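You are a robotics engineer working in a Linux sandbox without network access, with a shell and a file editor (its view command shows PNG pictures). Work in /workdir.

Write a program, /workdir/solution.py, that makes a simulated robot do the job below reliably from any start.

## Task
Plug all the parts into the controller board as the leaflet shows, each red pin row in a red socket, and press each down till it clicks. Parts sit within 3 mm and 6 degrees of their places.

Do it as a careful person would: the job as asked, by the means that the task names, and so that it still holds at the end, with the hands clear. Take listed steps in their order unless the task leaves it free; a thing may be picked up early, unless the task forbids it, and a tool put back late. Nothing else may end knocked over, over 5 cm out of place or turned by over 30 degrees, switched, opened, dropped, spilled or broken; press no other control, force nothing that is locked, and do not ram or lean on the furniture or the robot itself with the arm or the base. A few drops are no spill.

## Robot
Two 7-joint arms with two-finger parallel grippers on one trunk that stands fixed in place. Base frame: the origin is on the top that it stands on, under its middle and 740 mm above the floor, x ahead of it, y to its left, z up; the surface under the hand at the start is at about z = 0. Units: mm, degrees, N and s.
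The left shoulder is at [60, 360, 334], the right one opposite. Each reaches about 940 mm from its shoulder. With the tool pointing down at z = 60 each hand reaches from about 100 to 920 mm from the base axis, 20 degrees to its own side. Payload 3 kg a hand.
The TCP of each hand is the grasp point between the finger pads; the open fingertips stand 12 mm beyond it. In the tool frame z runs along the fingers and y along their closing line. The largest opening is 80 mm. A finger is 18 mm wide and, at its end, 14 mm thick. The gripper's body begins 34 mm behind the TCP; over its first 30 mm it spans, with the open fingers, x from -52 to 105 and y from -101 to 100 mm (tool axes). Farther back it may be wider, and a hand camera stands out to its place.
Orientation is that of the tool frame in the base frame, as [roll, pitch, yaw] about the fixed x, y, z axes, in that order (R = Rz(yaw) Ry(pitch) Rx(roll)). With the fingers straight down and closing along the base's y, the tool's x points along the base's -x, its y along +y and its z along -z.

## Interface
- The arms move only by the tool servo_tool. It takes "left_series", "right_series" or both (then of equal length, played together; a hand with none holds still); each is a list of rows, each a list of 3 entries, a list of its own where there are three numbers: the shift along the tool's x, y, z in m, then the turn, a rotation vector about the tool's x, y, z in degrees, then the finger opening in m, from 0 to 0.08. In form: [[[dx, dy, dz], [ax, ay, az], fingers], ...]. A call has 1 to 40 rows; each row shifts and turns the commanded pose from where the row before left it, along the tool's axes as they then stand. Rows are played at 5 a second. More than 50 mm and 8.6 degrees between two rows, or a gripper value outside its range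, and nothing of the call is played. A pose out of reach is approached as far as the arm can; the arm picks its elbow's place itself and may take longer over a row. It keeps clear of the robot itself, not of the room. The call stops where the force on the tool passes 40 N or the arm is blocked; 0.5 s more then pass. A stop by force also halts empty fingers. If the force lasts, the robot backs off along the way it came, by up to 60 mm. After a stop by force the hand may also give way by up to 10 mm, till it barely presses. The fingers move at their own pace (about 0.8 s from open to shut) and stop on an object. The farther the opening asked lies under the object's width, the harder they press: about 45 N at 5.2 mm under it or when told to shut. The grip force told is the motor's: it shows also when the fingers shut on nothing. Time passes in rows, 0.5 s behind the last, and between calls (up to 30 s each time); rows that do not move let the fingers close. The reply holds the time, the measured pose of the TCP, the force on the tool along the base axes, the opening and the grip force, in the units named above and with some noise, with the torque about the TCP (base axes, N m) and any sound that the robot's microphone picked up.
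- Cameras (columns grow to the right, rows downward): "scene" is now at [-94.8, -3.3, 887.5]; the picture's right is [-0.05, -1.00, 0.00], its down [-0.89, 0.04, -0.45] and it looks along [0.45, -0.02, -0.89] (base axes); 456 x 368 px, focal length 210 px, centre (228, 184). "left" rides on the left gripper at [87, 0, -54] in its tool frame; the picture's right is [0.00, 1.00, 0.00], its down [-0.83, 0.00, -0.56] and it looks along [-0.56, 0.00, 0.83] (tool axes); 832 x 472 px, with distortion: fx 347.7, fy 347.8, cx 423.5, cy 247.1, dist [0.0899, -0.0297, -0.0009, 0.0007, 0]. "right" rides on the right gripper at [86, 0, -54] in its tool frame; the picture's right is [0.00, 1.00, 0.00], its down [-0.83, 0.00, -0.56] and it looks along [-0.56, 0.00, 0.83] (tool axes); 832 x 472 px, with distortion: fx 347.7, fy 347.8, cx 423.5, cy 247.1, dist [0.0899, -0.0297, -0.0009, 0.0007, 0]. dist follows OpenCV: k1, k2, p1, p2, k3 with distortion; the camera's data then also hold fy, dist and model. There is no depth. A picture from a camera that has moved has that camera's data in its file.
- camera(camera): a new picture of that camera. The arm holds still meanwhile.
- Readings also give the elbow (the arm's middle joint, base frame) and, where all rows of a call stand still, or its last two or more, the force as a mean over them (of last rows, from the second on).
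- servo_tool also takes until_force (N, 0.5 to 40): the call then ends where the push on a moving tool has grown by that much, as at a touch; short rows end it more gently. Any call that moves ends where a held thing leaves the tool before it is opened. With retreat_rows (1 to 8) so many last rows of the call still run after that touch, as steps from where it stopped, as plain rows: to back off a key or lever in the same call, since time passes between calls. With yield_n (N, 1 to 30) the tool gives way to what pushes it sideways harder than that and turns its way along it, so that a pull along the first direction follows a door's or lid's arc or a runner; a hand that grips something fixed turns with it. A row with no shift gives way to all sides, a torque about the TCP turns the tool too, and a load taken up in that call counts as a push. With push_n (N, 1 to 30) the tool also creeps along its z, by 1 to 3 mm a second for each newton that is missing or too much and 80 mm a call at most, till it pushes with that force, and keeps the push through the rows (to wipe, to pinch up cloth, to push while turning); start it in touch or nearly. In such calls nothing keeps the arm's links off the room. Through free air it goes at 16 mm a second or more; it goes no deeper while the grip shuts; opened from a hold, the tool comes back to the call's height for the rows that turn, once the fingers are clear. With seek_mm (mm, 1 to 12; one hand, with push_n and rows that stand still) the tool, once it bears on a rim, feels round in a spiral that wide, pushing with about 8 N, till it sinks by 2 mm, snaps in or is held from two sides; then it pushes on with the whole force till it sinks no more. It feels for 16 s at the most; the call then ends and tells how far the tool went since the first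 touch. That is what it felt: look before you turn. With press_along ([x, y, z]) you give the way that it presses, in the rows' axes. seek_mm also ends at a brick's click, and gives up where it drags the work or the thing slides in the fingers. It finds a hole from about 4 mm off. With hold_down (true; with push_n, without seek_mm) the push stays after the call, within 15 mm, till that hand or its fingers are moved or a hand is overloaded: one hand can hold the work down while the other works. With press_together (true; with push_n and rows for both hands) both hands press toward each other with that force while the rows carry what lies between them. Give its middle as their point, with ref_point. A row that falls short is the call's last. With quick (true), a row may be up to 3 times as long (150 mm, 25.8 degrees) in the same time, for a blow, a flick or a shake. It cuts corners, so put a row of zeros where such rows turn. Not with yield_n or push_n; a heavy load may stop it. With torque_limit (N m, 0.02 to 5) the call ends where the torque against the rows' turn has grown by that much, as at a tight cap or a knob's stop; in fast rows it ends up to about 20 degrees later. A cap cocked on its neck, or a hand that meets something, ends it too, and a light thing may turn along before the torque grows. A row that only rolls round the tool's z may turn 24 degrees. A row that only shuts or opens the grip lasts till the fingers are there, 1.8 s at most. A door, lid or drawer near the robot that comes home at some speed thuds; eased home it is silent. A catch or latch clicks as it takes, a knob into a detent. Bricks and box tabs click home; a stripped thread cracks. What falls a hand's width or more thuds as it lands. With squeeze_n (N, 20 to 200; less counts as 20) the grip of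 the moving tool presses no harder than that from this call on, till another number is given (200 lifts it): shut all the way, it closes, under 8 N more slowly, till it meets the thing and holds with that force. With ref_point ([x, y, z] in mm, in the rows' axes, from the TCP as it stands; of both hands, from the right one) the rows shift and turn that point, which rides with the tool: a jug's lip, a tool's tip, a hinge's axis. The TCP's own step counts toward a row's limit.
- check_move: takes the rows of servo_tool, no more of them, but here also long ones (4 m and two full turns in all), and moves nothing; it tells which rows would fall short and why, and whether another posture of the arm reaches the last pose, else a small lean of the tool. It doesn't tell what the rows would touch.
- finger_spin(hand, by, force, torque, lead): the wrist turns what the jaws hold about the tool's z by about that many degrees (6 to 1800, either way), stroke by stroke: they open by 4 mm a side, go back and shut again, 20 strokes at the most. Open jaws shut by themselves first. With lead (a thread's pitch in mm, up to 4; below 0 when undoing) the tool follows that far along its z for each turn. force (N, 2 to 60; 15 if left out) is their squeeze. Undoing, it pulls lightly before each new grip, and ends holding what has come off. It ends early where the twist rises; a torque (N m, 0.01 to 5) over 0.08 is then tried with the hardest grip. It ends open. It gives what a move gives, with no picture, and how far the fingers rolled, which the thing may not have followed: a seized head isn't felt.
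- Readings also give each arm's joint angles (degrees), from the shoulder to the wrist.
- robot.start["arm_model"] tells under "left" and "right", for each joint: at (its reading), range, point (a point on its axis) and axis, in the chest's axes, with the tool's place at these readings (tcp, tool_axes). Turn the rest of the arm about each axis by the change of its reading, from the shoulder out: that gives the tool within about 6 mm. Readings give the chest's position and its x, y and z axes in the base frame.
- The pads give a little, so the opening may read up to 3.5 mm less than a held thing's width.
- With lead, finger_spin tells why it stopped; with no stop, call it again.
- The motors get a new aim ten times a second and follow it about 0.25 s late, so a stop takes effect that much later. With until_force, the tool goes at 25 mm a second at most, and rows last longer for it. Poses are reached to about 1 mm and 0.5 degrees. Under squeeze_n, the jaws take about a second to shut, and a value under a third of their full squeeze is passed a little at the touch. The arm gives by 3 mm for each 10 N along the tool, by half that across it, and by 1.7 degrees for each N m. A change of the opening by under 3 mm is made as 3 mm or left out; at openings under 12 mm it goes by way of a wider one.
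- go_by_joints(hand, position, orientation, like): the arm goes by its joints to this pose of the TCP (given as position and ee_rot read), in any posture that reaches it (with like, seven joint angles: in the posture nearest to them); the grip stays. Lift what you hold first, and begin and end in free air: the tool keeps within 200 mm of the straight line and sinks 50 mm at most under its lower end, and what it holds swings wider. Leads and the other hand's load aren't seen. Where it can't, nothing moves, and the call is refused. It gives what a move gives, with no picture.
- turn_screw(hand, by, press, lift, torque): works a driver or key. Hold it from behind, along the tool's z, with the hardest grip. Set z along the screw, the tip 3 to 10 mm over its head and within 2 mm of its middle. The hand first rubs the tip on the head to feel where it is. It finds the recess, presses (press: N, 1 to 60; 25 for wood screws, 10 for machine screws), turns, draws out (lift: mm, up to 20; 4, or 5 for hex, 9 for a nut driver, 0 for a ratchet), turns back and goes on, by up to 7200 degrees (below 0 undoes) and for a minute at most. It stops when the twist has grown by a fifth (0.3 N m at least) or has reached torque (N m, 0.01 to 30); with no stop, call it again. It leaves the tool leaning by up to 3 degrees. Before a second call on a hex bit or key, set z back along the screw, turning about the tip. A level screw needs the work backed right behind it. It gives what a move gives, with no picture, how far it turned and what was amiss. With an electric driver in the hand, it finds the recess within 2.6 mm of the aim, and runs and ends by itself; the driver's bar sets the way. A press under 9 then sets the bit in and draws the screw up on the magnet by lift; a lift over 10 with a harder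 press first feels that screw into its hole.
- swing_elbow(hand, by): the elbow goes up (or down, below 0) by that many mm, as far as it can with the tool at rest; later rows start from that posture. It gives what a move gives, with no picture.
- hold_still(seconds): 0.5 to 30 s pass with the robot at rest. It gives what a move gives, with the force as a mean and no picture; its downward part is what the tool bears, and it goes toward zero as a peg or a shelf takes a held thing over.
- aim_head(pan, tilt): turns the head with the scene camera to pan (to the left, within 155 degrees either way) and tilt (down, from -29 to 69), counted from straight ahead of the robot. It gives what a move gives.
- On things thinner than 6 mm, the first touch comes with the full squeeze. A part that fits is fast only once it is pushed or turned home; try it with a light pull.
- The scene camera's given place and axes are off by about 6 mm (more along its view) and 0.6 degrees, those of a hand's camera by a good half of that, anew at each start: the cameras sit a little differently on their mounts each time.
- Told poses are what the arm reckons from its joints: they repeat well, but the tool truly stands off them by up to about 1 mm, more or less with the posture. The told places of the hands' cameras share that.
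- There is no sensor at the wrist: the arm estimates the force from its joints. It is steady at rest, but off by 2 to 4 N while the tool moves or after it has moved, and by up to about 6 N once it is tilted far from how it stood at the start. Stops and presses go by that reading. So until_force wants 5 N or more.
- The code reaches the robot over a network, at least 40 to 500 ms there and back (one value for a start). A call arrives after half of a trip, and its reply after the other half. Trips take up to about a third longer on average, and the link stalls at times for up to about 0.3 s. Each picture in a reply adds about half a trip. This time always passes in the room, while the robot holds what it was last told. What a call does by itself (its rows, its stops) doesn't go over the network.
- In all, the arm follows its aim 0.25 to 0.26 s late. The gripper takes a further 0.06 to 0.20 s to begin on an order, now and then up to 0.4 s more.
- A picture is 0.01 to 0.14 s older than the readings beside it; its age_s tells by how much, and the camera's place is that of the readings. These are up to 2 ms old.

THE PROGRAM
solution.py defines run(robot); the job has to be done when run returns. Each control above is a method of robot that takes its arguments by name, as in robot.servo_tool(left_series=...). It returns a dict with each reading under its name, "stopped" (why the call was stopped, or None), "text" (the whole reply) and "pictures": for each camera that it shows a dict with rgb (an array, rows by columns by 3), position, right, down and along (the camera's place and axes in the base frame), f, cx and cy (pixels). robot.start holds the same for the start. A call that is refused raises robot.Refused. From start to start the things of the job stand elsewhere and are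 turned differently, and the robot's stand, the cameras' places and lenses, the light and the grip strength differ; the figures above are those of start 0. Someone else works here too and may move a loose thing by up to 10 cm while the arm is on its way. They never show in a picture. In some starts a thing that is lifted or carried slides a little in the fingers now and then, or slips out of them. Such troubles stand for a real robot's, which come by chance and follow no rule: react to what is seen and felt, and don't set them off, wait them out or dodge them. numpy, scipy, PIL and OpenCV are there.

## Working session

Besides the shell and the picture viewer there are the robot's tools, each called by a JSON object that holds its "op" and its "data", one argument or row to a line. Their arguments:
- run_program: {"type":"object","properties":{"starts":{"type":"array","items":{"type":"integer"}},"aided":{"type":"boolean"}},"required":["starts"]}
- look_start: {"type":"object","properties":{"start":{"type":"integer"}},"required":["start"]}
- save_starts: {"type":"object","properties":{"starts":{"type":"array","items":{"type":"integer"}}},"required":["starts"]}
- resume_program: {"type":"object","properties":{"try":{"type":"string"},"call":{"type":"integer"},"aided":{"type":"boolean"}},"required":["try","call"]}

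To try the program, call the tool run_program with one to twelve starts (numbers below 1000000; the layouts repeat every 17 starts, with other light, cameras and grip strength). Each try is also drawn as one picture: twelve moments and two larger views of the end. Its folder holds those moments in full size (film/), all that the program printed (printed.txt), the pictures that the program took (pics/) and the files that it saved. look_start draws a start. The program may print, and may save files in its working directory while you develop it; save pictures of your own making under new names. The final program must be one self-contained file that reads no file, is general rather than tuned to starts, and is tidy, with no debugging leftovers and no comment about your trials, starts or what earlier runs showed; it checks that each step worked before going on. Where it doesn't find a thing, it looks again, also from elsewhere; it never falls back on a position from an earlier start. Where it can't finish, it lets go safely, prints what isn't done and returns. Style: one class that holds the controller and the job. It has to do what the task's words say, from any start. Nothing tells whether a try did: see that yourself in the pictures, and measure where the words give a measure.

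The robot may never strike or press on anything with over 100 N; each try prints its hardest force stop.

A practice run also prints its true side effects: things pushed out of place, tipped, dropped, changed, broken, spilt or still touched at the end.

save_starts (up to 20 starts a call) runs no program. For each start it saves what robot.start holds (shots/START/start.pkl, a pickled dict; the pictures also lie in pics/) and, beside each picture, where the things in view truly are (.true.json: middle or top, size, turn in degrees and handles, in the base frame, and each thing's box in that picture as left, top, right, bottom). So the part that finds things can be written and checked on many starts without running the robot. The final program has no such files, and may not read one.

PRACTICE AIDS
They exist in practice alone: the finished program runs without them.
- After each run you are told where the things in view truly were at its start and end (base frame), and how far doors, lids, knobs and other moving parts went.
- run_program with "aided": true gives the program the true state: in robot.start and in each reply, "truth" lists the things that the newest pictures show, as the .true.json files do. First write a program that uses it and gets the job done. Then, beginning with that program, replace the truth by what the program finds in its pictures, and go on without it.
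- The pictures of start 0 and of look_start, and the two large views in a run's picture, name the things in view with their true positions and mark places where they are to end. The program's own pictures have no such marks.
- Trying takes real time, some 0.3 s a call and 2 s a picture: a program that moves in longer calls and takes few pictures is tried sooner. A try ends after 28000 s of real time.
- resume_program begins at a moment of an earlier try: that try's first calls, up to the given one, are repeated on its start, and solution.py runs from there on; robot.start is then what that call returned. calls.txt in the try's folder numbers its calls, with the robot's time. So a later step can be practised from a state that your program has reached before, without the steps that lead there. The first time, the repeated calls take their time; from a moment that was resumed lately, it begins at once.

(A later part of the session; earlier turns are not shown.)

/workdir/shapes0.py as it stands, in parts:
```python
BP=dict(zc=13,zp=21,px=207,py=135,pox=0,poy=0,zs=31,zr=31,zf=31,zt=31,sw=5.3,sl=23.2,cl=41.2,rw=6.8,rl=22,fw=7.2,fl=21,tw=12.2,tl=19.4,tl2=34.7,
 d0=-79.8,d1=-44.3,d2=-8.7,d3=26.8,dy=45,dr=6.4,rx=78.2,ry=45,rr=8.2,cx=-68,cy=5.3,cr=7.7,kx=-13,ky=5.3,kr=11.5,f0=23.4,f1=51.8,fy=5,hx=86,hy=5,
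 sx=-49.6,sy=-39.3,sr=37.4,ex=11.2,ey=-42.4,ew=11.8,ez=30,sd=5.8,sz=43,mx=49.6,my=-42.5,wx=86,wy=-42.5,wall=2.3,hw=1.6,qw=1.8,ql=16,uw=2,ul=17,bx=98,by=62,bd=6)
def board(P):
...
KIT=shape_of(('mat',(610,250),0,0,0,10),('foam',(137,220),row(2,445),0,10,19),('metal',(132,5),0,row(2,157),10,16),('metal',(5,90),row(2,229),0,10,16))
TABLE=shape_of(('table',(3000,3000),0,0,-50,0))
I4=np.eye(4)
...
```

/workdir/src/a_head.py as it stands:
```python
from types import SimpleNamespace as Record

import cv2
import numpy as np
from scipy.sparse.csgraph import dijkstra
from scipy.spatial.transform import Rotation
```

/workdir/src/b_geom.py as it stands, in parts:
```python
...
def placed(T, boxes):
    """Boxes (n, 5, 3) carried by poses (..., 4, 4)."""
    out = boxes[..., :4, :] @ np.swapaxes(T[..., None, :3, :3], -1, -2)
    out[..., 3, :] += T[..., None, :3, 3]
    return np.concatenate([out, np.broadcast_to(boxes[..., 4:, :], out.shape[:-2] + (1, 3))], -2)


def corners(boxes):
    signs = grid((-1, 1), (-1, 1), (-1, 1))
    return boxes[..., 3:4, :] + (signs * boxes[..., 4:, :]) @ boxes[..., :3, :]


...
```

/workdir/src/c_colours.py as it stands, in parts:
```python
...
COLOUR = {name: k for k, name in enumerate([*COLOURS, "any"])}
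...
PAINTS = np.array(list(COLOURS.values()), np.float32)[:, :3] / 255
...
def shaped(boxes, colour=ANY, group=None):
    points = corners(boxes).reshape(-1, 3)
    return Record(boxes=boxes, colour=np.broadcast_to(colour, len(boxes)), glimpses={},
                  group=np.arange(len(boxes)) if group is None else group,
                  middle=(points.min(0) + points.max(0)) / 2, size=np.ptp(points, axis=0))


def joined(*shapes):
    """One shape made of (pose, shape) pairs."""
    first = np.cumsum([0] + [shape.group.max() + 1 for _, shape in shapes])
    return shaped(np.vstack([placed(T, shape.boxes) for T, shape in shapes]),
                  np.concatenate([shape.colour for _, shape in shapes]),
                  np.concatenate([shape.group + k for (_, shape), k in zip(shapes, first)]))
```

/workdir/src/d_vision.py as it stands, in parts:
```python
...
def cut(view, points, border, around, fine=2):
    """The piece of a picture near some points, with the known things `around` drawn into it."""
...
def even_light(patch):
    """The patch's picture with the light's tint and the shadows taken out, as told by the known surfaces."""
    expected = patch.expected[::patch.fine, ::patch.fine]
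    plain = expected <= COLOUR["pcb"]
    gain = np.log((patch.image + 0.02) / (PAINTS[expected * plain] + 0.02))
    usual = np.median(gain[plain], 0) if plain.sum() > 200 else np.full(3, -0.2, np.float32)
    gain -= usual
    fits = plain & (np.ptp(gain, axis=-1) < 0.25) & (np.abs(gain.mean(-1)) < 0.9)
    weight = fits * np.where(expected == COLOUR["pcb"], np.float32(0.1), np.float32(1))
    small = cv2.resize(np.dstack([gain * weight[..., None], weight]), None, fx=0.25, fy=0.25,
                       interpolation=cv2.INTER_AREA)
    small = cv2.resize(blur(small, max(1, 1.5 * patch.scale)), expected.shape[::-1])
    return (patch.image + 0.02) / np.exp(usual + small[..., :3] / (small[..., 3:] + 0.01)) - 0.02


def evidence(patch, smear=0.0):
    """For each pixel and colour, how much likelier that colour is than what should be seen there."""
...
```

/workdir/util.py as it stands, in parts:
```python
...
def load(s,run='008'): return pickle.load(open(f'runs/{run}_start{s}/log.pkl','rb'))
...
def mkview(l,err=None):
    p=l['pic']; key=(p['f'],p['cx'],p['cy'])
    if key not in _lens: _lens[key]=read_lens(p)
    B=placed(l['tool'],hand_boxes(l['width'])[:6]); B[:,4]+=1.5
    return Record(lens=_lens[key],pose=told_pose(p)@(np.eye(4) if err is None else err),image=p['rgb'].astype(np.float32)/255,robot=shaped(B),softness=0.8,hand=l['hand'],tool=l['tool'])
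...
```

```bash
cd /workdir && cat src/f_motion.py shapes0.py util.py fit.py he.py
```

```text
HANDS = ("left", "right")
OTHER = {"left": "right", "right": "left"}
SIDE = {"left": 1, "right": -1}


class Assembler:
    """Drives the two arms and plugs the kit's parts into the controller board."""

    def __init__(self, robot):
        self.robot = robot
        self.reading = robot.start
        self.arms = {hand: read_arm(robot.start, hand) for hand in HANDS}
        self.aim = {hand: self.tool(hand) for hand in HANDS}
        self.asked = {hand: robot.start[hand + "_width"] for hand in HANDS}
        self.held = dict.fromkeys(HANDS)
        self.mount = {}
        self.mount_error = {hand: np.eye(4) for hand in HANDS}
        for hand in HANDS:
            self.mount[hand] = inverse(self.tool(hand)) @ told_pose(robot.start["pictures"][hand])
        self.board = self.mat = self.leaflet = None
        self.clutter = np.zeros((0, 5, 3))
        self.parts = []
        self.random = np.random.default_rng(0)

    # ----- readings and plain moves -----

    def tool(self, hand):
        rot = Rotation.from_euler("xyz", self.reading[hand + "_ee_rot"], degrees=True).as_matrix()
        return pose(rot, self.reading[hand + "_position"])

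    def joints(self, hand):
        return np.array(self.reading[hand + "_joint angles"], float)

    def width(self, hand):
        return self.reading[hand + "_width"]

    def glide(self, hand, *stations, pace=25.0, rest=0, **options):
        """Lead the tool in straight lines through the poses; tells whether it got there unstopped."""
        rows, here, fingers = [], self.aim[hand], float(np.clip(self.asked[hand], 0, 80)) / 1000
        for there in stations:
            way, spin = there[:3, 3] - here[:3, 3], untwist(inverse(here) @ there)[3:]
            count = int(max(np.linalg.norm(way) / pace, np.degrees(np.linalg.norm(spin)) / 7)) + 1
            for _ in range(count):
                step = here[:3, :3].T @ way / count
                rows.append([(step / 1000).tolist(), np.degrees(spin / count).tolist(), fingers])
                here = here @ twist(np.r_[step, spin / count])
        rows += [[[0, 0, 0], [0, 0, 0], fingers]] * rest
        for first in range(0, len(rows), 40):
            self.reading = self.robot.servo_tool(**{hand + "_series": rows[first:first + 40]}, **options)
            if self.reading["stopped"]:
                self.aim[hand] = self.tool(hand)
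                return False
        arrived = apart(self.tool(hand), here)[0] < 5 and "push_n" not in options
        self.aim[hand] = here if arrived else self.tool(hand)
        return arrived

    def settle(self, hand, goal, within=0.25):
        """Small moves until the reading, not just the command, stands at the goal."""
        for _ in range(3):
            off, turned = apart(self.tool(hand), goal)
            if off < within and turned < 2 * within:
                return
            self.glide(hand, self.aim[hand] @ inverse(self.tool(hand)) @ goal, pace=10, rest=1)

    def fingers(self, hand, opening, **options):
        self.asked[hand] = opening
        self.glide(hand, rest=1, **options)

    def swing(self, hand, q):
        """One move by the joints to a posture."""
        goal = arm_shape(self.arms[hand], q[None])[0][0]
        try:
            self.reading = self.robot.go_by_joints(
                hand=hand, position=goal[:3, 3].tolist(), like=q.tolist(),
                orientation=Rotation.from_matrix(goal[:3, :3]).as_euler("xyz", degrees=True).tolist())
        except self.robot.Refused:
            return False
        arrived = not self.reading["stopped"] and apart(self.tool(hand), goal)[0] < 5
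        self.aim[hand] = goal if arrived else self.tool(hand)
        return arrived

    # ----- room to move -----

    def load(self, hand, opening=None):
        """The boxes that ride with a tool, in its frame."""
        boxes = hand_boxes(self.width(hand) if opening is None else opening)
        part = self.held[hand]
        return boxes if part is None else np.vstack([boxes, placed(part.grip, part.kind.hull)])

    def room(self, hand, q, load, scenery, other=None):
        """The least gap (mm) that each of the postures q (n, 7) leaves; other: that arm's posture."""
        tools, balls = arm_shape(self.arms[hand], q)
        boxes = placed(tools, load)
        own = [0, 1, 2, 3, 6, 7]
        gaps = [box_gaps(boxes, np.vstack([scenery, self.stand()])),
                (point_gaps(balls[:, 2:], scenery).min(-1) - ARM_RADII[2:]) / 2,
                point_gaps(balls[:, 8:], self.stand()).min(-1) - ARM_RADII[8:],
                point_gaps(balls[:, own], boxes).min(-1) - ARM_RADII[own]]
        if other is not None:
            other_tool, other_balls = arm_shape(self.arms[OTHER[hand]], np.atleast_2d(other))
            other_boxes = placed(other_tool, self.load(OTHER[hand]))
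            spans = np.linalg.norm(balls[:, :, None] - other_balls[:, None], axis=-1)
            gaps += [box_gaps(boxes, other_boxes), (spans - ARM_RADII).min(-1) - ARM_RADII,
                     point_gaps(balls, other_boxes).min(-1) - ARM_RADII,
                     point_gaps(other_balls, boxes).min(-1) - ARM_RADII]
        return np.min([g.min(-1) for g in gaps], 0)

    def stand(self):
        """The arms' feet and the head's mast."""
        boxes = [box((25, 0, 60), (90, 90, 120)), box((-10, 0, 450), (60, 60, 900), turn("y", -6))]
        for arm in self.arms.values():
            x, y, z = arm.shoulder
            boxes += [box((x - 42, y, 25), (230, 190, 50)), box((x, y, z / 2), (130, 130, z)),
                      box((x, y, z - 60), (125, 125, 120), turn("z", 45))]
        return np.array(boxes)

    def postures(self, hand, tools, load, scenery, gap=8.0, other=None, near=None):
        """The best posture for each tool pose, and its cost (infinite where there is none)."""
        arm = self.arms[hand]
        q, index = solve_arm(arm, tools)
        near = self.joints(hand) if near is None else near
        cost = awkwardness(arm, q) + np.abs(q - near).max(-1) / 45
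        best, least = np.zeros((len(tools), 7)), np.full(len(tools), np.inf)
        for _ in range(4):
            order = np.lexsort((cost, index))
            tried = order[np.unique(index[order], return_index=True)[1]]
            tried = tried[np.isfinite(cost[tried])]
            if not len(tried):
                break
            free = self.room(hand, q[tried], load, scenery, other) >= gap
            best[index[tried[free]]], least[index[tried[free]]] = q[tried[free]], cost[tried[free]]
            last = np.zeros((len(tools), 7))
            last[index[tried]] = q[tried]
            cost[np.isfinite(least[index]) | (np.abs(q - last[index]).max(-1) < 15)] = np.inf
        return best, least

    def route(self, hand, goal, other, start=None):
        """Postures to pass on the way to the goal, so that each swing between them is clear."""
        arm, load, scenery = self.arms[hand], self.load(hand), self.scenery()
        start = self.joints(hand) if start is None else start

        def clear(a, b):
            share = np.linspace(0, 1, int(np.abs(b - a).max() / 2) + 4)[:, None]
            q = a + share * (b - a)
            at = arm_shape(arm, q)[0][:, :3, 3]
            if (np.linalg.norm(at - at[0] - share * (at[-1] - at[0]), axis=1).max() > 170
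                    or at[:, 2].min() < min(at[0, 2], at[-1, 2]) - 40):
                return False
            gaps = self.room(hand, q, load, scenery, other)
            ends = np.linalg.norm(at - at[[0, -1], None], axis=-1) * 0.15 + gaps[[0, -1], None] - 2
            return (gaps >= np.minimum(ends.min(0), 14)).all()

        if clear(start, goal):
            return [goal]
        nodes = [start, goal]
        for end in (start, goal):
            T = arm_shape(arm, end[None])[0][0]
            for away in (shift(z=60) @ T, shift(z=150) @ T, shift(-40, 0, 260) @ T, T @ shift(z=-70),
                         shift(0, 120 * SIDE[hand], 80) @ T):
                path = follow(arm, end, away)
                nodes += [] if path is None else [path[-1]]
            nodes.append(np.r_[self.rest_posture(hand)[:6], end[6]])
        nodes.append((start + goal) / 2)
        blocked, passed = set(), set()
        for attempt in range(3):
            q = np.array(nodes)
            free = self.room(hand, q, load, scenery, other) > 5
            free[:2] = True
            times = np.abs(q[:, None] - q).max(-1) / 45 + 1.2
            while True:
                graph = times * (free[:, None] & free)
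                for a, b in blocked:
                    graph[a, b] = graph[b, a] = 0
                before = dijkstra(graph, indices=0, return_predecessors=True)[1]
                if before[1] < 0 or len(blocked) > 120 * (attempt + 1):
                    break
                chain = [1]
                while chain[0]:
                    chain.insert(0, before[chain[0]])
                for leg in zip(chain, chain[1:]):
                    if leg not in passed:
                        (passed if clear(*q[list(leg)]) else blocked).add(leg)
                        if leg in blocked:
                            break
                else:
                    return list(q[chain[1:]])
            share = self.random.random((25, 1))
            extra = start + share * (goal - start) + self.random.normal(0, 25, (25, 7)) - [0, 20, 0, 0, 0, 0, 0]
            nodes += list(np.clip(extra, arm.range[:, 0] + 12, arm.range[:, 1] - 12))
        return None

    def rest_posture(self, hand):
        """Drawn back over the arm's own side, with the wrist's roll left as it is."""
        return np.array([-12, -42, 0, 150, 0, 72, self.joints(hand)[6].clip(-170, 90)])

    def travel(self, hand, goal, other_stays=False):
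        """Take the arm to a posture, after sending the other arm out of the way if need be."""
        other = OTHER[hand]
        if np.abs(goal - self.joints(hand)).max() < 0.3:
            return True
        for last_try in (False, True):
            fits = self.room(hand, goal[None], self.load(hand), self.scenery(), self.joints(other))[0] > 5
            way = self.route(hand, goal, self.joints(other)) if fits or last_try or other_stays else None
            if way is not None and all(self.swing(hand, q) for q in way):
                return True
            if last_try or other_stays:
                return False
            self.travel(other, self.rest_posture(other), other_stays=True)

BP=dict(zc=13,zp=21,px=207,py=135,pox=0,poy=0,zs=31,zr=31,zf=31,zt=31,sw=5.3,sl=23.2,cl=41.2,rw=6.8,rl=22,fw=7.2,fl=21,tw=12.2,tl=19.4,tl2=34.7,
 d0=-79.8,d1=-44.3,d2=-8.7,d3=26.8,dy=45,dr=6.4,rx=78.2,ry=45,rr=8.2,cx=-68,cy=5.3,cr=7.7,kx=-13,ky=5.3,kr=11.5,f0=23.4,f1=51.8,fy=5,hx=86,hy=5,
 sx=-49.6,sy=-39.3,sr=37.4,ex=11.2,ey=-42.4,ew=11.8,ez=30,sd=5.8,sz=43,mx=49.6,my=-42.5,wx=86,wy=-42.5,wall=2.3,hw=1.6,qw=1.8,ql=16,uw=2,ul=17,bx=98,by=62,bd=6)
def board(P):
    p=Record(**P); L=[('ply',(220,148),0,0,10,p.zc),('pcb',(p.px,p.py),p.pox,p.poy,p.zp-1.6,p.zp)]
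    def strip(m,x,y,w,l,z,n=0,slot=None):
        L.append((m,(w,l),x,y,p.zp,z))
        if n and w<l: L.append(('black',(p.hw,p.hw),x,y+row(n),z-1,z+.02))
        elif n: L.append(('black',(p.hw,p.hw),x+row(n),y,z-1,z+.02))
        else: L.append(('black',slot,x,y,z-1,z+.02))
    for x,y,r in [(d,p.dy,p.dr) for d in (p.d0,p.d1,p.d2,p.d3)]+[(p.kx,p.ky,p.kr),(p.sx,p.sy,p.sr)]:
        strip('red',x-r,y,p.sw,p.sl,p.zs,8); strip('black',x+r,y,p.sw,p.sl,p.zs,8)
    strip('red',p.cx,p.cy+p.cr,p.cl,p.sw,p.zs,15); strip('black',p.cx,p.cy-p.cr,p.cl,p.sw,p.zs,15)
    for s in (-1,1): strip('black',p.rx+s*p.rr,p.ry,p.rw,p.rl,p.zr,slot=(p.uw,p.ul))
    strip('red',p.f0,p.fy,p.fw,p.fl,p.zf,slot=(p.qw,p.ql)); strip('blue',p.f1,p.fy,p.fw,p.fl,p.zf,slot=(p.qw,p.ql))
    for x,y,l in ((p.hx,p.hy,p.tl),(p.wx,p.wy,p.tl),(p.mx,p.my,p.tl2)):
        L.append(('green',(l,p.tw),x,y,p.zp,p.zt)); L.append(('pcb',(l-2*p.wall,p.tw-2*p.wall),x,y,p.zt-1,p.zt+.02))
    L.append(('metal',(p.ew,p.ew),p.ex,p.ey,p.zp,p.ez)); L.append(('metal',p.sd,p.ex,p.ey,p.ez,p.sz))
    return shape_of(*L)
def headers(xr,xb,yr,yb,n,along,p):
    size=(2.5,n*2.54) if along=='y' else (n*2.54,2.5); L=[]
    for m,x,y in (('red',xr,yr),('black',xb,yb)):
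        xs,ys=(x,y+row(n)) if along=='y' else (x+row(n),y)
        L+=[(m,size,x,y,0,p.hz),('gold',(p.pw,p.pw),xs,ys,-p.pl,0)]
    L.append(('red',(p.rw,n*2.54) if along=='y' else (n*2.54,p.rw),xr,yr,p.bz-.5,p.bz+p.rh))
    for x,y in ((xr,yr),(xb,yb)):
        xs,ys=(x,y+row(n)) if along=='y' else (x+row(n),y)
        L.append(('gold',(.8,.8),xs,ys,p.bz-.5,p.bz+.5))
    return L
HD=dict(hz=2.5,bz=4.1,pw=.64,pl=6,rw=2.4,rh=.2)
def driver(P):
    p=Record(**P)
    return shape_of(('purple',(p.w,p.l),0,0,p.hz,p.bz),*headers(-p.r,p.r,0,0,8,'y',p),('metal',(p.sw,p.sl),0,p.sy,p.bz,p.sb),('metal',(p.ft,p.sl),row(4,(p.sw-p.ft)/3),p.sy,p.sb,p.top))
def processor(P):
    p=Record(**P)
    return shape_of(('navy',(p.w,p.l),0,0,p.hz,p.bz),*headers(0,0,p.r,-p.r,15,'x',p),('metal',(p.aw,p.al),p.ax,0,p.bz,p.az),('black',(p.cw,p.cw),p.cx,0,p.bz,p.cz),('metal',(p.uw,p.ul),p.ux,0,p.bz,p.uz))
def card(P):
    p=Record(**P)
    return shape_of(('yellow',(p.w,p.l),0,0,p.hz,p.bz),*headers(-p.r,p.r,0,0,8,'y',p),('metal',(p.aw,p.al),0,p.ay,p.bz,p.az),('black',(p.cw,p.cl),0,p.cy,p.bz+.3,p.cz))
def display(P):
    p=Record(**P)
    return shape_of(('pcb',(p.w,p.l),0,0,p.hz,p.bz),*headers(-p.r,p.r,0,0,8,'y',p),('black',(p.aw,p.al),0,0,p.bz,p.az),('blue',(p.cw,p.cl),0,0,p.az-1,p.az+.05))
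def relay(P):
    p=Record(**P)
    return shape_of(('slate',(p.w,p.l),0,0,0,p.top),('metal',(p.bt,p.bw),row(2,2*p.r),row(2,2*p.by),-p.pl,0),('metal',(p.tw,p.th),0,0,p.top-1,p.top+.02))
def fuse(P,m='red'):
    p=Record(**P)
    return shape_of((m,(p.w,p.l),0,0,0,p.fz),(m,(p.fw,p.fl),0,0,p.fz,p.top),('metal',(p.bt,p.bw),0,row(2,2*p.by),-p.pl,0))
def plug(P,n=3):
    p=Record(**P); l=n*p.pitch+p.e
    return shape_of(('green',(l,p.l),0,0,0,p.top),('green',(l-p.te,p.tw),0,p.ty,-p.pl,0),('black',(p.hw,1),row(n,p.pitch),.48-p.l/2,p.h0,p.h1),('metal',(p.sd,p.sd),row(n,p.pitch),p.sy,p.top-1,p.top+.3))
def knob(P):
    p=Record(**P)
    return shape_of(('white',p.d,0,0,0,p.top))
PP={'driver':dict(HD,w=15.2,l=20.3,r=6.35,sw=9,sl=12,sy=0,sb=7.1,ft=1,top=16.1),
 'processor':dict(HD,w=44,l=18,r=7.62,aw=17,al=11,ax=-10,az=7,cw=6,cx=4.5,cz=5.1,uw=8,ul=8,ux=18,uz=7.5),
 'card':dict(HD,w=26,l=24,r=11.43,aw=16,al=15,ay=0,az=6.2,cw=11,cl=5,cy=-8.5,cz=5.5),
 'display':dict(HD,w=80,l=36,r=37.3,aw=68,al=26,az=11.3,cw=62,cl=16),
 'relay':dict(w=26,l=26,top=25,bt=.8,bw=6,r=8,by=6,pl=7,tw=17,th=2.4),
 'fuse':dict(w=4.6,l=18.4,fw=5.6,fl=19.4,fz=10.5,top=12.5,bt=.7,bw=5.2,by=4.6,pl=6.5),
 'plug':dict(pitch=5,e=0,l=13,top=13,te=2,tw=6,ty=0,pl=7,hw=3,h0=3,h1=7,sd=3.2,sy=0),
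 'knob':dict(d=19.3,top=16)}
import os
if os.path.exists('pp.pkl'): PP.update(pickle.load(open('pp.pkl','rb')))
MAKE={'stepper driver':('driver',driver),'processor module':('processor',processor),'card reader':('card',card),'display module':('display',display),'heater relay':('relay',relay),
 'red fuse':('fuse',fuse),'blue fuse':('fuse',lambda P:fuse(P,'blue')),'short terminal plug':('plug',plug),'long terminal plug':('plug',lambda P:plug(P,6)),'menu knob':('knob',knob)}

KIT=shape_of(('mat',(610,250),0,0,0,10),('foam',(137,220),row(2,445),0,10,19),('metal',(132,5),0,row(2,157),10,16),('metal',(5,90),row(2,229),0,10,16))
TABLE=shape_of(('table',(3000,3000),0,0,-50,0))
I4=np.eye(4)
if os.path.exists('bp.pkl'): BP.update(pickle.load(open('bp.pkl','rb')))
import numpy as np,cv2,pickle
def proj(p,X):
    X=np.atleast_2d(X); R=np.array([p['right'],p['down'],p['along']])
    c=(X-p['position'])@R.T; x,y=c[:,0]/c[:,2],c[:,1]/c[:,2]
    if 'dist' in p:
        k1,k2,p1,p2,k3=p['dist']; r=x*x+y*y; f=1+k1*r+k2*r*r+k3*r**3
        x,y=x*f+2*p1*x*y+p2*(r+2*x*x),y*f+p1*(r+2*y*y)+2*p2*x*y
    return np.c_[x*p['f']+p['cx'],y*p.get('fy',p['f'])+p['cy']]
def mont(ims,n):
    ims=list(ims)
    while len(ims)%n: ims.append(ims[0]*0)
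    return np.vstack([np.hstack(ims[i:i+n]) for i in range(0,len(ims),n)])
exec(open('src/a_head.py').read()+open('src/b_geom.py').read())
def load(s,run='008'): return pickle.load(open(f'runs/{run}_start{s}/log.pkl','rb'))
def rect(p,M,z,x0,x1,y0,y1,res=6,lines=10):
    u=np.arange(x0,x1,1/res); v=np.arange(y1,y0,-1/res); U,V=np.meshgrid(u,v)
    uv=proj(p,carry(M,np.stack([U,V,U*0+z],-1).reshape(-1,3))).reshape(U.shape+(2,)).astype(np.float32)
    im=cv2.remap(p['rgb'],uv[...,0],uv[...,1],cv2.INTER_CUBIC)[...,::-1].copy()
    im=(255*(im/255.)**.65).astype(np.uint8)
    if lines:
        for g in range(-400,401,lines):
            x=int((g-x0)*res); y=int((y1-g)*res)
            cv2.line(im,(x,0),(x,8),(0,255,255),1); cv2.line(im,(0,y),(8,y),(0,255,255),1)
            cv2.putText(im,str(g),(x-8,20),0,.35,(0,255,255)); cv2.putText(im,str(g),(10,y+3),0,.35,(0,255,255))
            for k in range(-400,401,lines): cv2.circle(im,(x,int((y1-k)*res)),1,(255,255,255),-1)
    return im
exec(open('src/c_colours.py').read()+open('src/d_vision.py').read()); exec(open('shapes0.py').read())
_lens={}
def mkview(l,err=None):
    p=l['pic']; key=(p['f'],p['cx'],p['cy'])
    if key not in _lens: _lens[key]=read_lens(p)
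    B=placed(l['tool'],hand_boxes(l['width'])[:6]); B[:,4]+=1.5
    return Record(lens=_lens[key],pose=told_pose(p)@(np.eye(4) if err is None else err),image=p['rgb'].astype(np.float32)/255,robot=shaped(B),softness=0.8,hand=l['hand'],tool=l['tool'])
def show(v,shape,T,zoom=3,side=True,size=None,around=None):
    around=around or TABLE
    p=cut(v,corners(placed(T,shape.boxes)),3,around)
    if p is None: return np.zeros((size,size*(1+side),3),np.uint8)
    a=paint(p,shape,T)
    ims=[p.image,a.drawn*(0.6+0.4*a.usable[...,None])]
    if size:
        n=max(p.image.shape[:2]); zoom=size/n
        ims=[cv2.copyMakeBorder(i.astype(np.float32),0,n-i.shape[0],0,n-i.shape[1],0) for i in ims]
    ims=[cv2.resize(i.astype(np.float32),None,fx=zoom,fy=zoom,interpolation=cv2.INTER_CUBIC) if not size else cv2.resize(i,(size,size),interpolation=cv2.INTER_CUBIC) for i in ims]
    if not side:
        q=cut(v,corners(placed(T,shape.boxes)),3,around,fine=int(np.ceil(zoom))); d,f=draw(q,placed(T,shape.boxes))
        lab=np.where((f>=0)&(d<q.hidden),shape.group[f//3]*3+f%3+1,0).astype(np.float32)
        lab=cv2.resize(lab,None,fx=zoom/q.fine,fy=zoom/q.fine,interpolation=cv2.INTER_NEAREST)
        e=(np.diff(lab,axis=0)[:,1:]!=0)|(np.diff(lab,axis=1)[1:]!=0); e=e[:ims[0].shape[0],:ims[0].shape[1]]
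        w=ims[0][:e.shape[0],:e.shape[1]]; w[e]=w[e]*.5+np.array([0,.5,.5]); ims=ims[:1]
    return (np.clip(np.hstack(ims),0,1)**.75*255).astype(np.uint8)[::-1,::-1,::-1].copy()
from util import *
import time,multiprocessing as mp
def _one(a):
    gi,P,free,step,smears,fine=a; G=_groups[gi]; make=_make; S=make(P)
    around=getattr(G,'around',TABLE); T,_=align(S,cuts(G.views,corners(placed(G.T,S.boxes)),4,around),G.T,smears,firmness=(0.01,)*3+(1,)*3)
    n=len(free); A=np.zeros((n+6,n+6)); b=np.zeros(n+6); cost=0; cnt=0
    Sp=[make({**P,k:P[k]+step}) for k in free]; Sm=[make({**P,k:P[k]-step}) for k in free]
    rad=np.linalg.norm(corners(S.boxes).reshape(-1,3),axis=1).max()
    for v in G.views:
        p=cut(v,corners(placed(T,S.boxes)),3,around,fine=fine)
        if p is None: continue
        art=paint(p,S,T); use=art.usable; uf=use.astype(np.float32)
        back=v.image.copy(); back[p.window]=spread(p.image,(blur(art.cover,1.0)<0.1).astype(np.float32),2.0)
        hp=lambda m:(m-spread(m.astype(np.float32),uf,4))[use]
        miss=hp(p.image-art.drawn)
        slope=np.linalg.norm(np.stack(np.gradient(art.drawn,axis=(1,0)),-1)[use],axis=(1,2))
        w=1/((0.02+0.6*slope)**2+(miss**2).sum(1)); J=[]
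        for k in range(6):
            d=np.zeros(6); d[k]=step if k<3 else step/rad*1.5
            J.append(hp(paint(p,S,T@twist(d)).drawn-paint(p,S,T@twist(-d)).drawn)/(2*d[k]))
        for k in range(n):
            ch=np.abs(Sp[k].boxes-Sm[k].boxes).max((1,2))>1e-9; d=np.zeros_like(art.drawn,np.float32)
            q=cut(v,corners(placed(T,Sp[k].boxes[ch])),3,around,fine=fine) if ch.any() else None
            if q is not None:
                f=lambda S_:blur(cv2.resize(np.where((lambda df:(df[1]>=0)&(df[0]<q.hidden+1))(DF:=draw(q,placed(T,S_.boxes)))[...,None],art.colours[np.minimum(S_.group[DF[1]//3]*3+DF[1]%3+1,len(art.colours)-1)],bg).astype(np.float32),q.image.shape[1::-1],interpolation=cv2.INTER_AREA),v.softness)
                bg=cv2.resize(back[q.window],None,fx=fine,fy=fine,interpolation=cv2.INTER_NEAREST)
                full=np.zeros_like(v.image); full[q.window]=f(Sp[k])-f(Sm[k]); d=full[p.window]
            J.append((d if np.abs(d).max()==0 else d-spread(d,uf,4))[use]/(2*step))
        J=np.stack(J,-1).astype(np.float32); Jw=(J*w[:,None,None].astype(np.float32)).reshape(-1,n+6)
        A+=Jw.T@J.reshape(-1,n+6); b+=Jw.T@miss.ravel(); cost+=(w*(miss**2).sum(1)).sum(); cnt+=len(w)
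    K=A[6:,:6]@np.linalg.inv(A[:6,:6]+1e-3*np.eye(6))
    return T,A[6:,6:]-K@A[:6,6:],b[6:]-K@b[:6],cost/max(cnt,1)
def fit(make,P,free,groups,iters=4,step=0.25,smears=(0.5,0,0),fine=3,gain=1.3,log=print):
    global _groups,_make; _groups,_make=groups,make; P=dict(P)
    for it in range(iters):
        with mp.Pool(2) as pool: R=pool.map(_one,[(i,P,free,step,smears,fine) for i in range(len(groups))],1)
        for G,r in zip(groups,R): G.T=r[0]; G.cost=r[3]
        H=sum(r[1] for r in R)+3*np.eye(len(free)); d=np.clip(gain*np.linalg.solve(H,sum(r[2] for r in R)),-.8,.8)
        for k,x in zip(free,d): P[k]=round(float(P[k]+x),2)
        log(it,round(np.mean([r[3] for r in R]),4),'max step',round(np.abs(d).max(),2))
    sd=np.sqrt(np.diag(np.linalg.inv(H)))
    log(' '.join(f'{k}={P[k]}({s:.2f})' for k,s in zip(free,sd)))
    return P
from fit import *
from scipy.optimize import least_squares
cv2.setNumThreads(1)
P=pickle.load(open('bp.pkl','rb')); S=board(P)
def one(s):
    D=load(s); out=[]
    for l in D['log']:
        if l['kind']!='board': continue
        v=mkview(l); M=D['mat']; t=time.time(); p=cuts([v],corners(placed(M,S.boxes)),20,joined((I4,TABLE),(M,shaped(KIT.boxes[:3],KIT.colour[:3]))))
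        T0=climb(S,p,np.array([M]*3),(4,4,3),(.2,.2,1),(3,3,1.5,1.5,.7,.7))[0]
        T,H=align(S,p,T0,(2,2,1,1,.5,.5,0,0,0,0),firmness=(0.01,)*3+(1,)*3); j=judge(S,p,T); print(s,np.round(untwist(inverse(T0@shift(z=25))@T@shift(z=25))*[1,1,1,57,57,57],1),round(j.mean,2),round(time.time()-t,1)); out.append((l['hand'],v.pose,T,H))
    return s,D['mat'],out
if __name__=='__main__':
    with mp.Pool(2) as pool: R=pool.map(one,(0,1,4,8,9,12,13,14),1)
    pickle.dump(R,open('he.pkl','wb'))
    def res(x,show=False):
        r=[]; sc,z=x[:2]
        for k,(s,M,obs) in enumerate(R):
            y=x[2+15*k:17+15*k]; B=M@twist([y[0],y[1],z,0,0,y[2]/200])
            for h,C,T,H in obs:
                e=y[3:9] if h=='left' else y[9:]; X=inverse(C)@T@shift(z=25); X[:3,3]*=1+sc/100
                d=untwist(inverse(B@shift(z=25))@C@twist(e*[1,1,1,1/300,1/300,1/300])@X); r.append(d/[.5,.5,.5,.002,.002,.002])
            r.append(y[3:]/[3,3,3,1.8,1.8,1.8,3,3,3,1.8,1.8,1.8])
            if show: print(s,np.round(y,1))
        return np.concatenate(r)
    o=least_squares(res,np.zeros(2+15*len(R)),loss='soft_l1'); r=res(o.x,True); print('scale%,z',o.x[:2],np.sqrt(np.mean(r**2)))
    J=o.jac; print(np.sqrt(np.diag(np.linalg.inv(J.T@J)))[:2]); print(np.round(r[:36].reshape(-1,6),1))
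    pickle.dump({s:dict(B=M@twist([y[0],y[1],o.x[1],0,0,y[2]/200]),left=twist(y[3:9]*[1,1,1,1/300,1/300,1/300]),right=twist(y[9:]*[1,1,1,1/300,1/300,1/300])) for (s,M,_),y in zip(R,o.x[2:].reshape(-1,15))},open('cal.pkl','wb'))
```

View /workdir/start0/pics/000_scene.png

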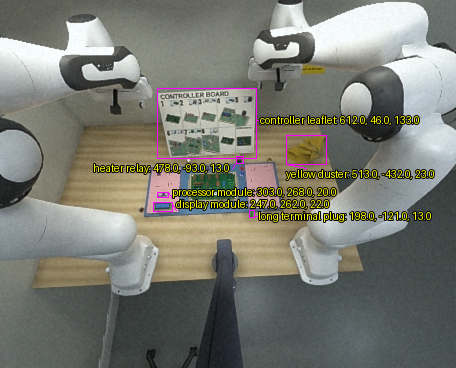

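```bash
cd /workdir && cat > t2.py <<'E'
from util import *
S=board(BP); ims=[]
for s in (0,4,9):
    D=load(s); L=[l for l in D['log'] if l['kind']=='board']; print(s,len(L),[l['hand'] for l in L])
    for l in (L[0],L[-1]):
        v=mkview(l); M=D['mat']
        p=cut(v,corners(placed(M,S.boxes)),20,joined((I4,TABLE),(M,shaped(KIT.boxes[:3],KIT.colour[:3]))))
        e=evidence(p); ev=even_light(p)
        a=np.hstack([p.image,ev,np.dstack([e[COLOUR['red']],e[COLOUR['pcb']],e[COLOUR['ply']]])/6+.5,np.vstack([PAINTS,[[1,0,1]]])[p.expected[::2,::2]]])
        ims.append(cv2.resize((np.clip(a,0,1)*255).astype(np.uint8)[...,::-1],(1800,280)))
cv2.imwrite('pics/t.png',np.vstack(ims))
E
python3 t2.py
```

```text
0 6 ['left', 'left', 'left', 'right', 'right', 'right']
4 6 ['left', 'left', 'left', 'right', 'right', 'right']
9 6 ['left', 'left', 'left', 'right', 'right', 'right']
```

View /workdir/pics/t.png

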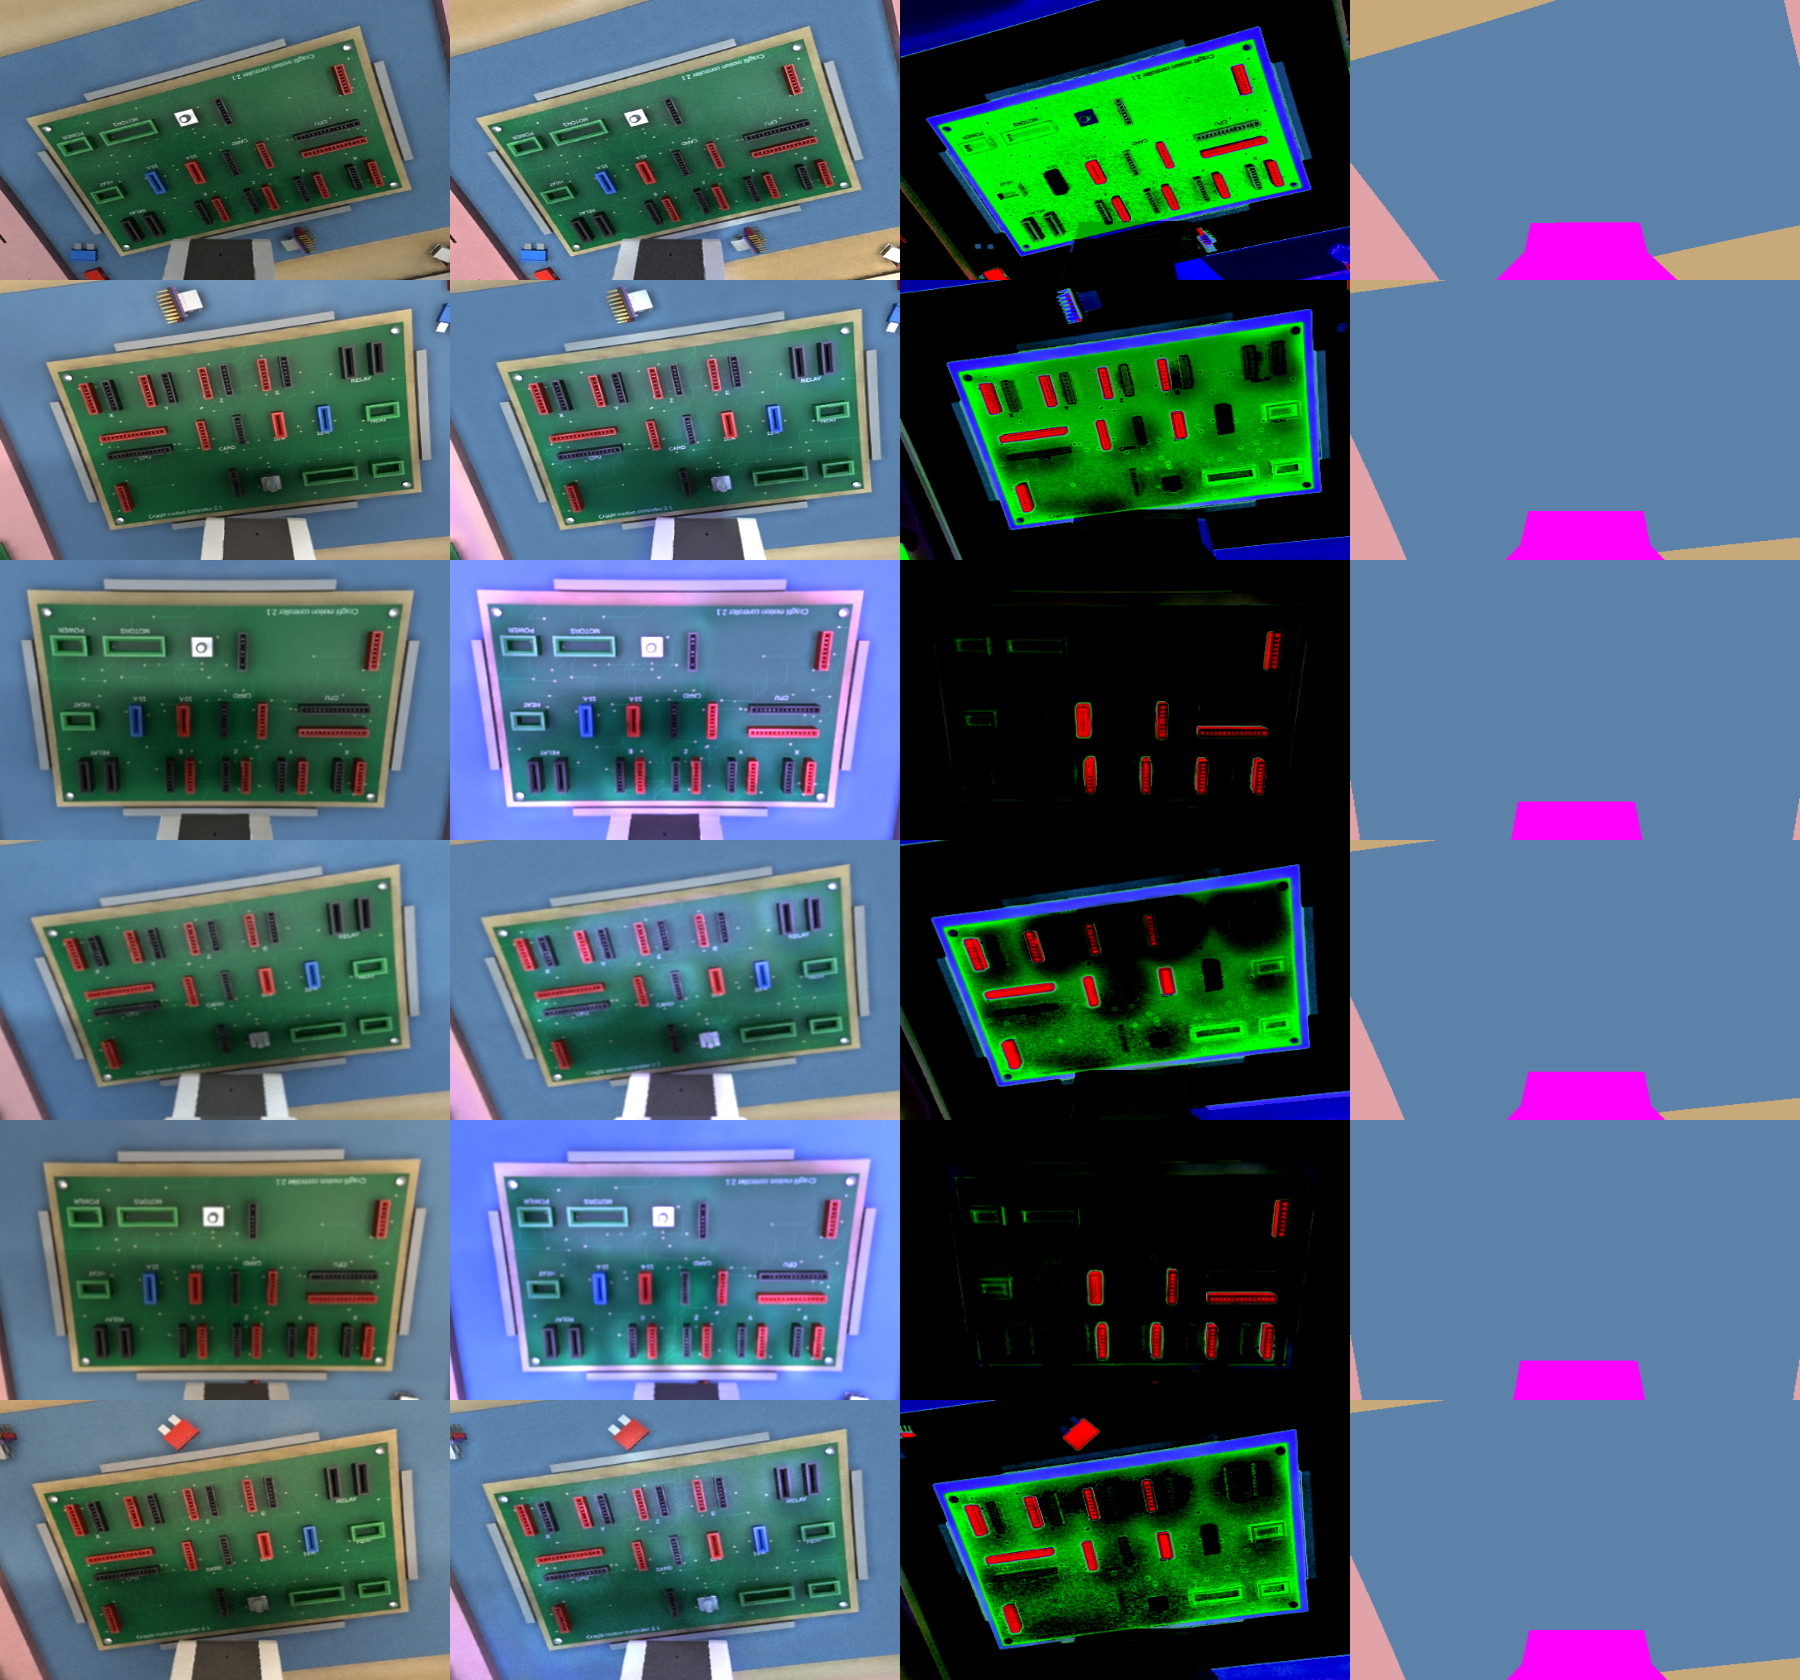

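```bash
cd /workdir && python3 - <<'E'
s=open('src/d_vision.py').read()
s=s.replace("""    usual = np.median(gain[plain], 0) if plain.sum() > 200 else np.full(3, -0.2, np.float32)
    gain -= usual
    fits = plain & (np.ptp(gain, axis=-1) < 0.25) & (np.abs(gain.mean(-1)) < 0.9)
""","""    fits = plain & (np.ptp(gain, axis=-1) < 0.35)
    usual = np.median(gain[fits], 0) if fits.sum() > 200 else np.full(3, -0.1, np.float32)
    gain -= usual
    fits = plain & (np.ptp(gain, axis=-1) < 0.18) & (np.abs(gain.mean(-1)) < 0.9)
""")
open('src/d_vision.py','w').write(s)
E
export OMP_NUM_THREADS=1 OPENBLAS_NUM_THREADS=1; time python3 he.py | cut -c1-150
```

```text
1 [-0.1 -0.3 -1.  -0.   0.   0.2] 2.56 1.6
1 [-0.3 -0.1 -0.3  0.   0.3 -0. ] 2.48 1.3
1 [-0.  -0.2 -1.5 -0.1  0.  -0.1] 2.52 1.2
1 [-0.1 -0.1 -1.7 -0.   0.4  0.2] 2.39 1.0
1 [ 0.4 -0.  -1.7 -0.3 -0.  -0.1] 2.56 1.1
1 [-0.2 -0.1 -2.1  0.2 -0.3 -0.1] 2.37 1.0
4 [-0.1 -0.2 -1.  -0.2 -0.1  0.1] 2.41 0.9
4 [-0.9  0.2 -0.2  0.1  0.4 -0. ] 2.54 1.2
4 [-0.  -0.3 -1.8  0.   0.2 -0. ] 2.57 1.5
4 [-0.3 -0.1 -1.6 -0.5  0.1  0.1] 2.37 0.9
4 [ 0.8 -0.4 -0.3 -0.  -0.  -0.2] 2.41 1.1
4 [-0.2 -0.2 -1.2  0.6  0.4 -0.2] 2.46 1.0
9 [ 0.1 -0.4 -1.1 -0.   0.7  0.3] 2.49 0.9
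9 [-0.1 -0.2 -0.4  0.5  0.6  0.4] 2.52 1.0
9 [-0.1 -0.3 -1.9  0.4  0.2 -0.1] 2.55 1.5
9 [ 0.  -0.  -1.2 -0.4  0.1 -0. ] 2.34 0.9
9 [ 0.2  0.2 -1.1  0.  -0.1 -0.1] 2.4 1.0
9 [-0.1  0.2 -1.1 -0.  -0.1 -0.1] 2.42 1.0
13 [-0.3  0.1 -1.8 -0.4 -0.3  0. ] 2.53 1.2
13 [-1.1 -0.4  1.1  0.2  0.6  0.3] 2.45 1.0
13 [-0.3 -0.2 -0.9  0.1  0.3 -0.2] 2.55 1.0
13 [ 0.2 -0.3 -1.9  0.1  0.1  0.4] 2.48 0.9
13 [ 0.3 -0.4 -0.9  0.3 -0.3 -0.1] 2.58 1.0
13 [ 0.  -0.1 -0.2  0.1  0.2  0.5] 2.46 1.1
0 [-0.2  0.   0.2 -0.6  0.3  0.1] 2.54 1.6
0 [-0.7 -0.3 -0.1  0.5  0.3 -0. ] 2.42 1.3
0 [-0.3 -0.2 -0.6 -0.3  0.  -0.2] 2.5 1.2
0 [-0.1 -0.3 -0.8 -0.3  0.2  0. ] 2.45 1.0
0 [ 0.2 -0.2 -1.2 -0.1 -0.3  0.4] 2.56 1.1
0 [-0.3 -0.5 -2.2 -0.1  0.4 -0. ] 2.45 1.0
8 [-0.1 -0.6 -0.6  0.   0.2 -0. ] 2.39 0.9
8 [-0.4 -0.4 -0.1  0.4  0.4  0.2] 2.47 1.0
8 [-0.2 -0.1 -1.2  0.1 -0.2  0.1] 2.53 1.7
8 [-0.6  0.  -1.7 -0.2 -0.6 -0.3] 2.43 0.9
8 [ 0.1  0.1 -1.6  0.1 -0.1  0. ] 2.52 1.1
8 [ 0.1 -0.2 -1.5  0.2  0.3 -0.1] 2.44 1.0
12 [ 0.2  0.1 -1.8 -0.5  0.5  0. ] 2.5 1.2
12 [-0.5 -0.1  0.2  0.6  0.8  0.4] 2.44 1.0
12 [-0.4 -0.5 -1.8  0.1  0.1  0. ] 2.48 1.0
12 [-0.1 -0.3 -0.7 -0.2  0.3  0.1] 2.44 0.9
12 [ 0.6  0.2 -0.1 -0.7 -0.4  0.1] 2.54 1.0
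12 [-0.2 -0.  -1.3  0.   0.2 -0.1] 2.43 1.0
14 [-0.4 -0.1 -1.3  0.2 -0.2 -0. ] 2.32 0.9
14 [-0.2  0.1 -1.4  0.2  0.2 -0.2] 2.44 1.0
14 [ 0.1 -0.4 -1.9 -0.   0.3 -0.1] 2.46 1.1
14 [-0.2 -0.1 -0.9 -0.1 -0.1  0.1] 2.38 0.9
14 [ 0.5 -0.2 -0.6  0.  -0.1  0.1] 2.51 1.2
14 [-0.  -0.  -2.  -0.  -0.   0.1] 2.56 1.5
0 [ 1.1 -0.7 -0.1  3.2 -1.5  1.9 -0.1 -0.2 -2.6 -4.   0.8 -1.1 -0.5  0.1
 -0.2]
1 [ 0.5  0.   0.5 -1.9  2.3 -0.1  0.3  0.3  0.  -0.8  1.5 -1.9 -1.5 -0.9
 -2.3]
4 [ 0.3  0.3  0.4  2.1  1.1  3.8 -0.9  0.6 -0.6  1.2  1.6 -1.1 -2.3  1.5
  0.1]
8 [ 0.8  0.5 -0.1 -0.3 -1.2  1.8 -0.1 -0.6 -0.3  1.6  5.2  2.5 -0.5  1.5
 -1.7]
9 [-0.7  1.   0.9 -2.  -2.8 -1.6 -0.8 -2.2 -0.6  1.6 -1.2 -2.3 -1.2 -0.4
 -0.2]
12 [-0.5  1.  -0.1  1.3 -1.1 -5.7 -3.2 -0.3 -1.6  2.7  1.1 -0.4 -1.1 -1.4
 -1.3]
13 [-1.3  0.4  0.8 -0.7 -0.6  2.7 -1.1  0.6 -1.3  3.4 -3.4  7.1 -0.3  0.9
  0. ]
14 [ 0.6 -0.2  0.4  2.7 -0.9 -4.2  0.1  0.4 -0.7 -1.3  0.7  2.4 -0.3  0.6
 -0. ]
scale%,z [-0.71083416  1.72665223] 0.9372655639427254
[0.50680326 0.60991485]
[[-0.3 -1.3 -0.4  0.3  0.5 -0.5]
 [-0.3 -0.9  0.5  0.8  3.8  0.2]
 [ 0.9 -1.9 -0.  -2.3  1.5  0.3]
 [-0.7  1.4 -0.2 -0.2  0.1  0.2]
 [ 0.1  1.   0.5 -0.4 -2.1  0.2]
 [ 0.5  1.4 -0.3 -2.   1.4 -0.4]]
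real	0m33.898s
user	0m58.454s
sys	0m1.506s
```

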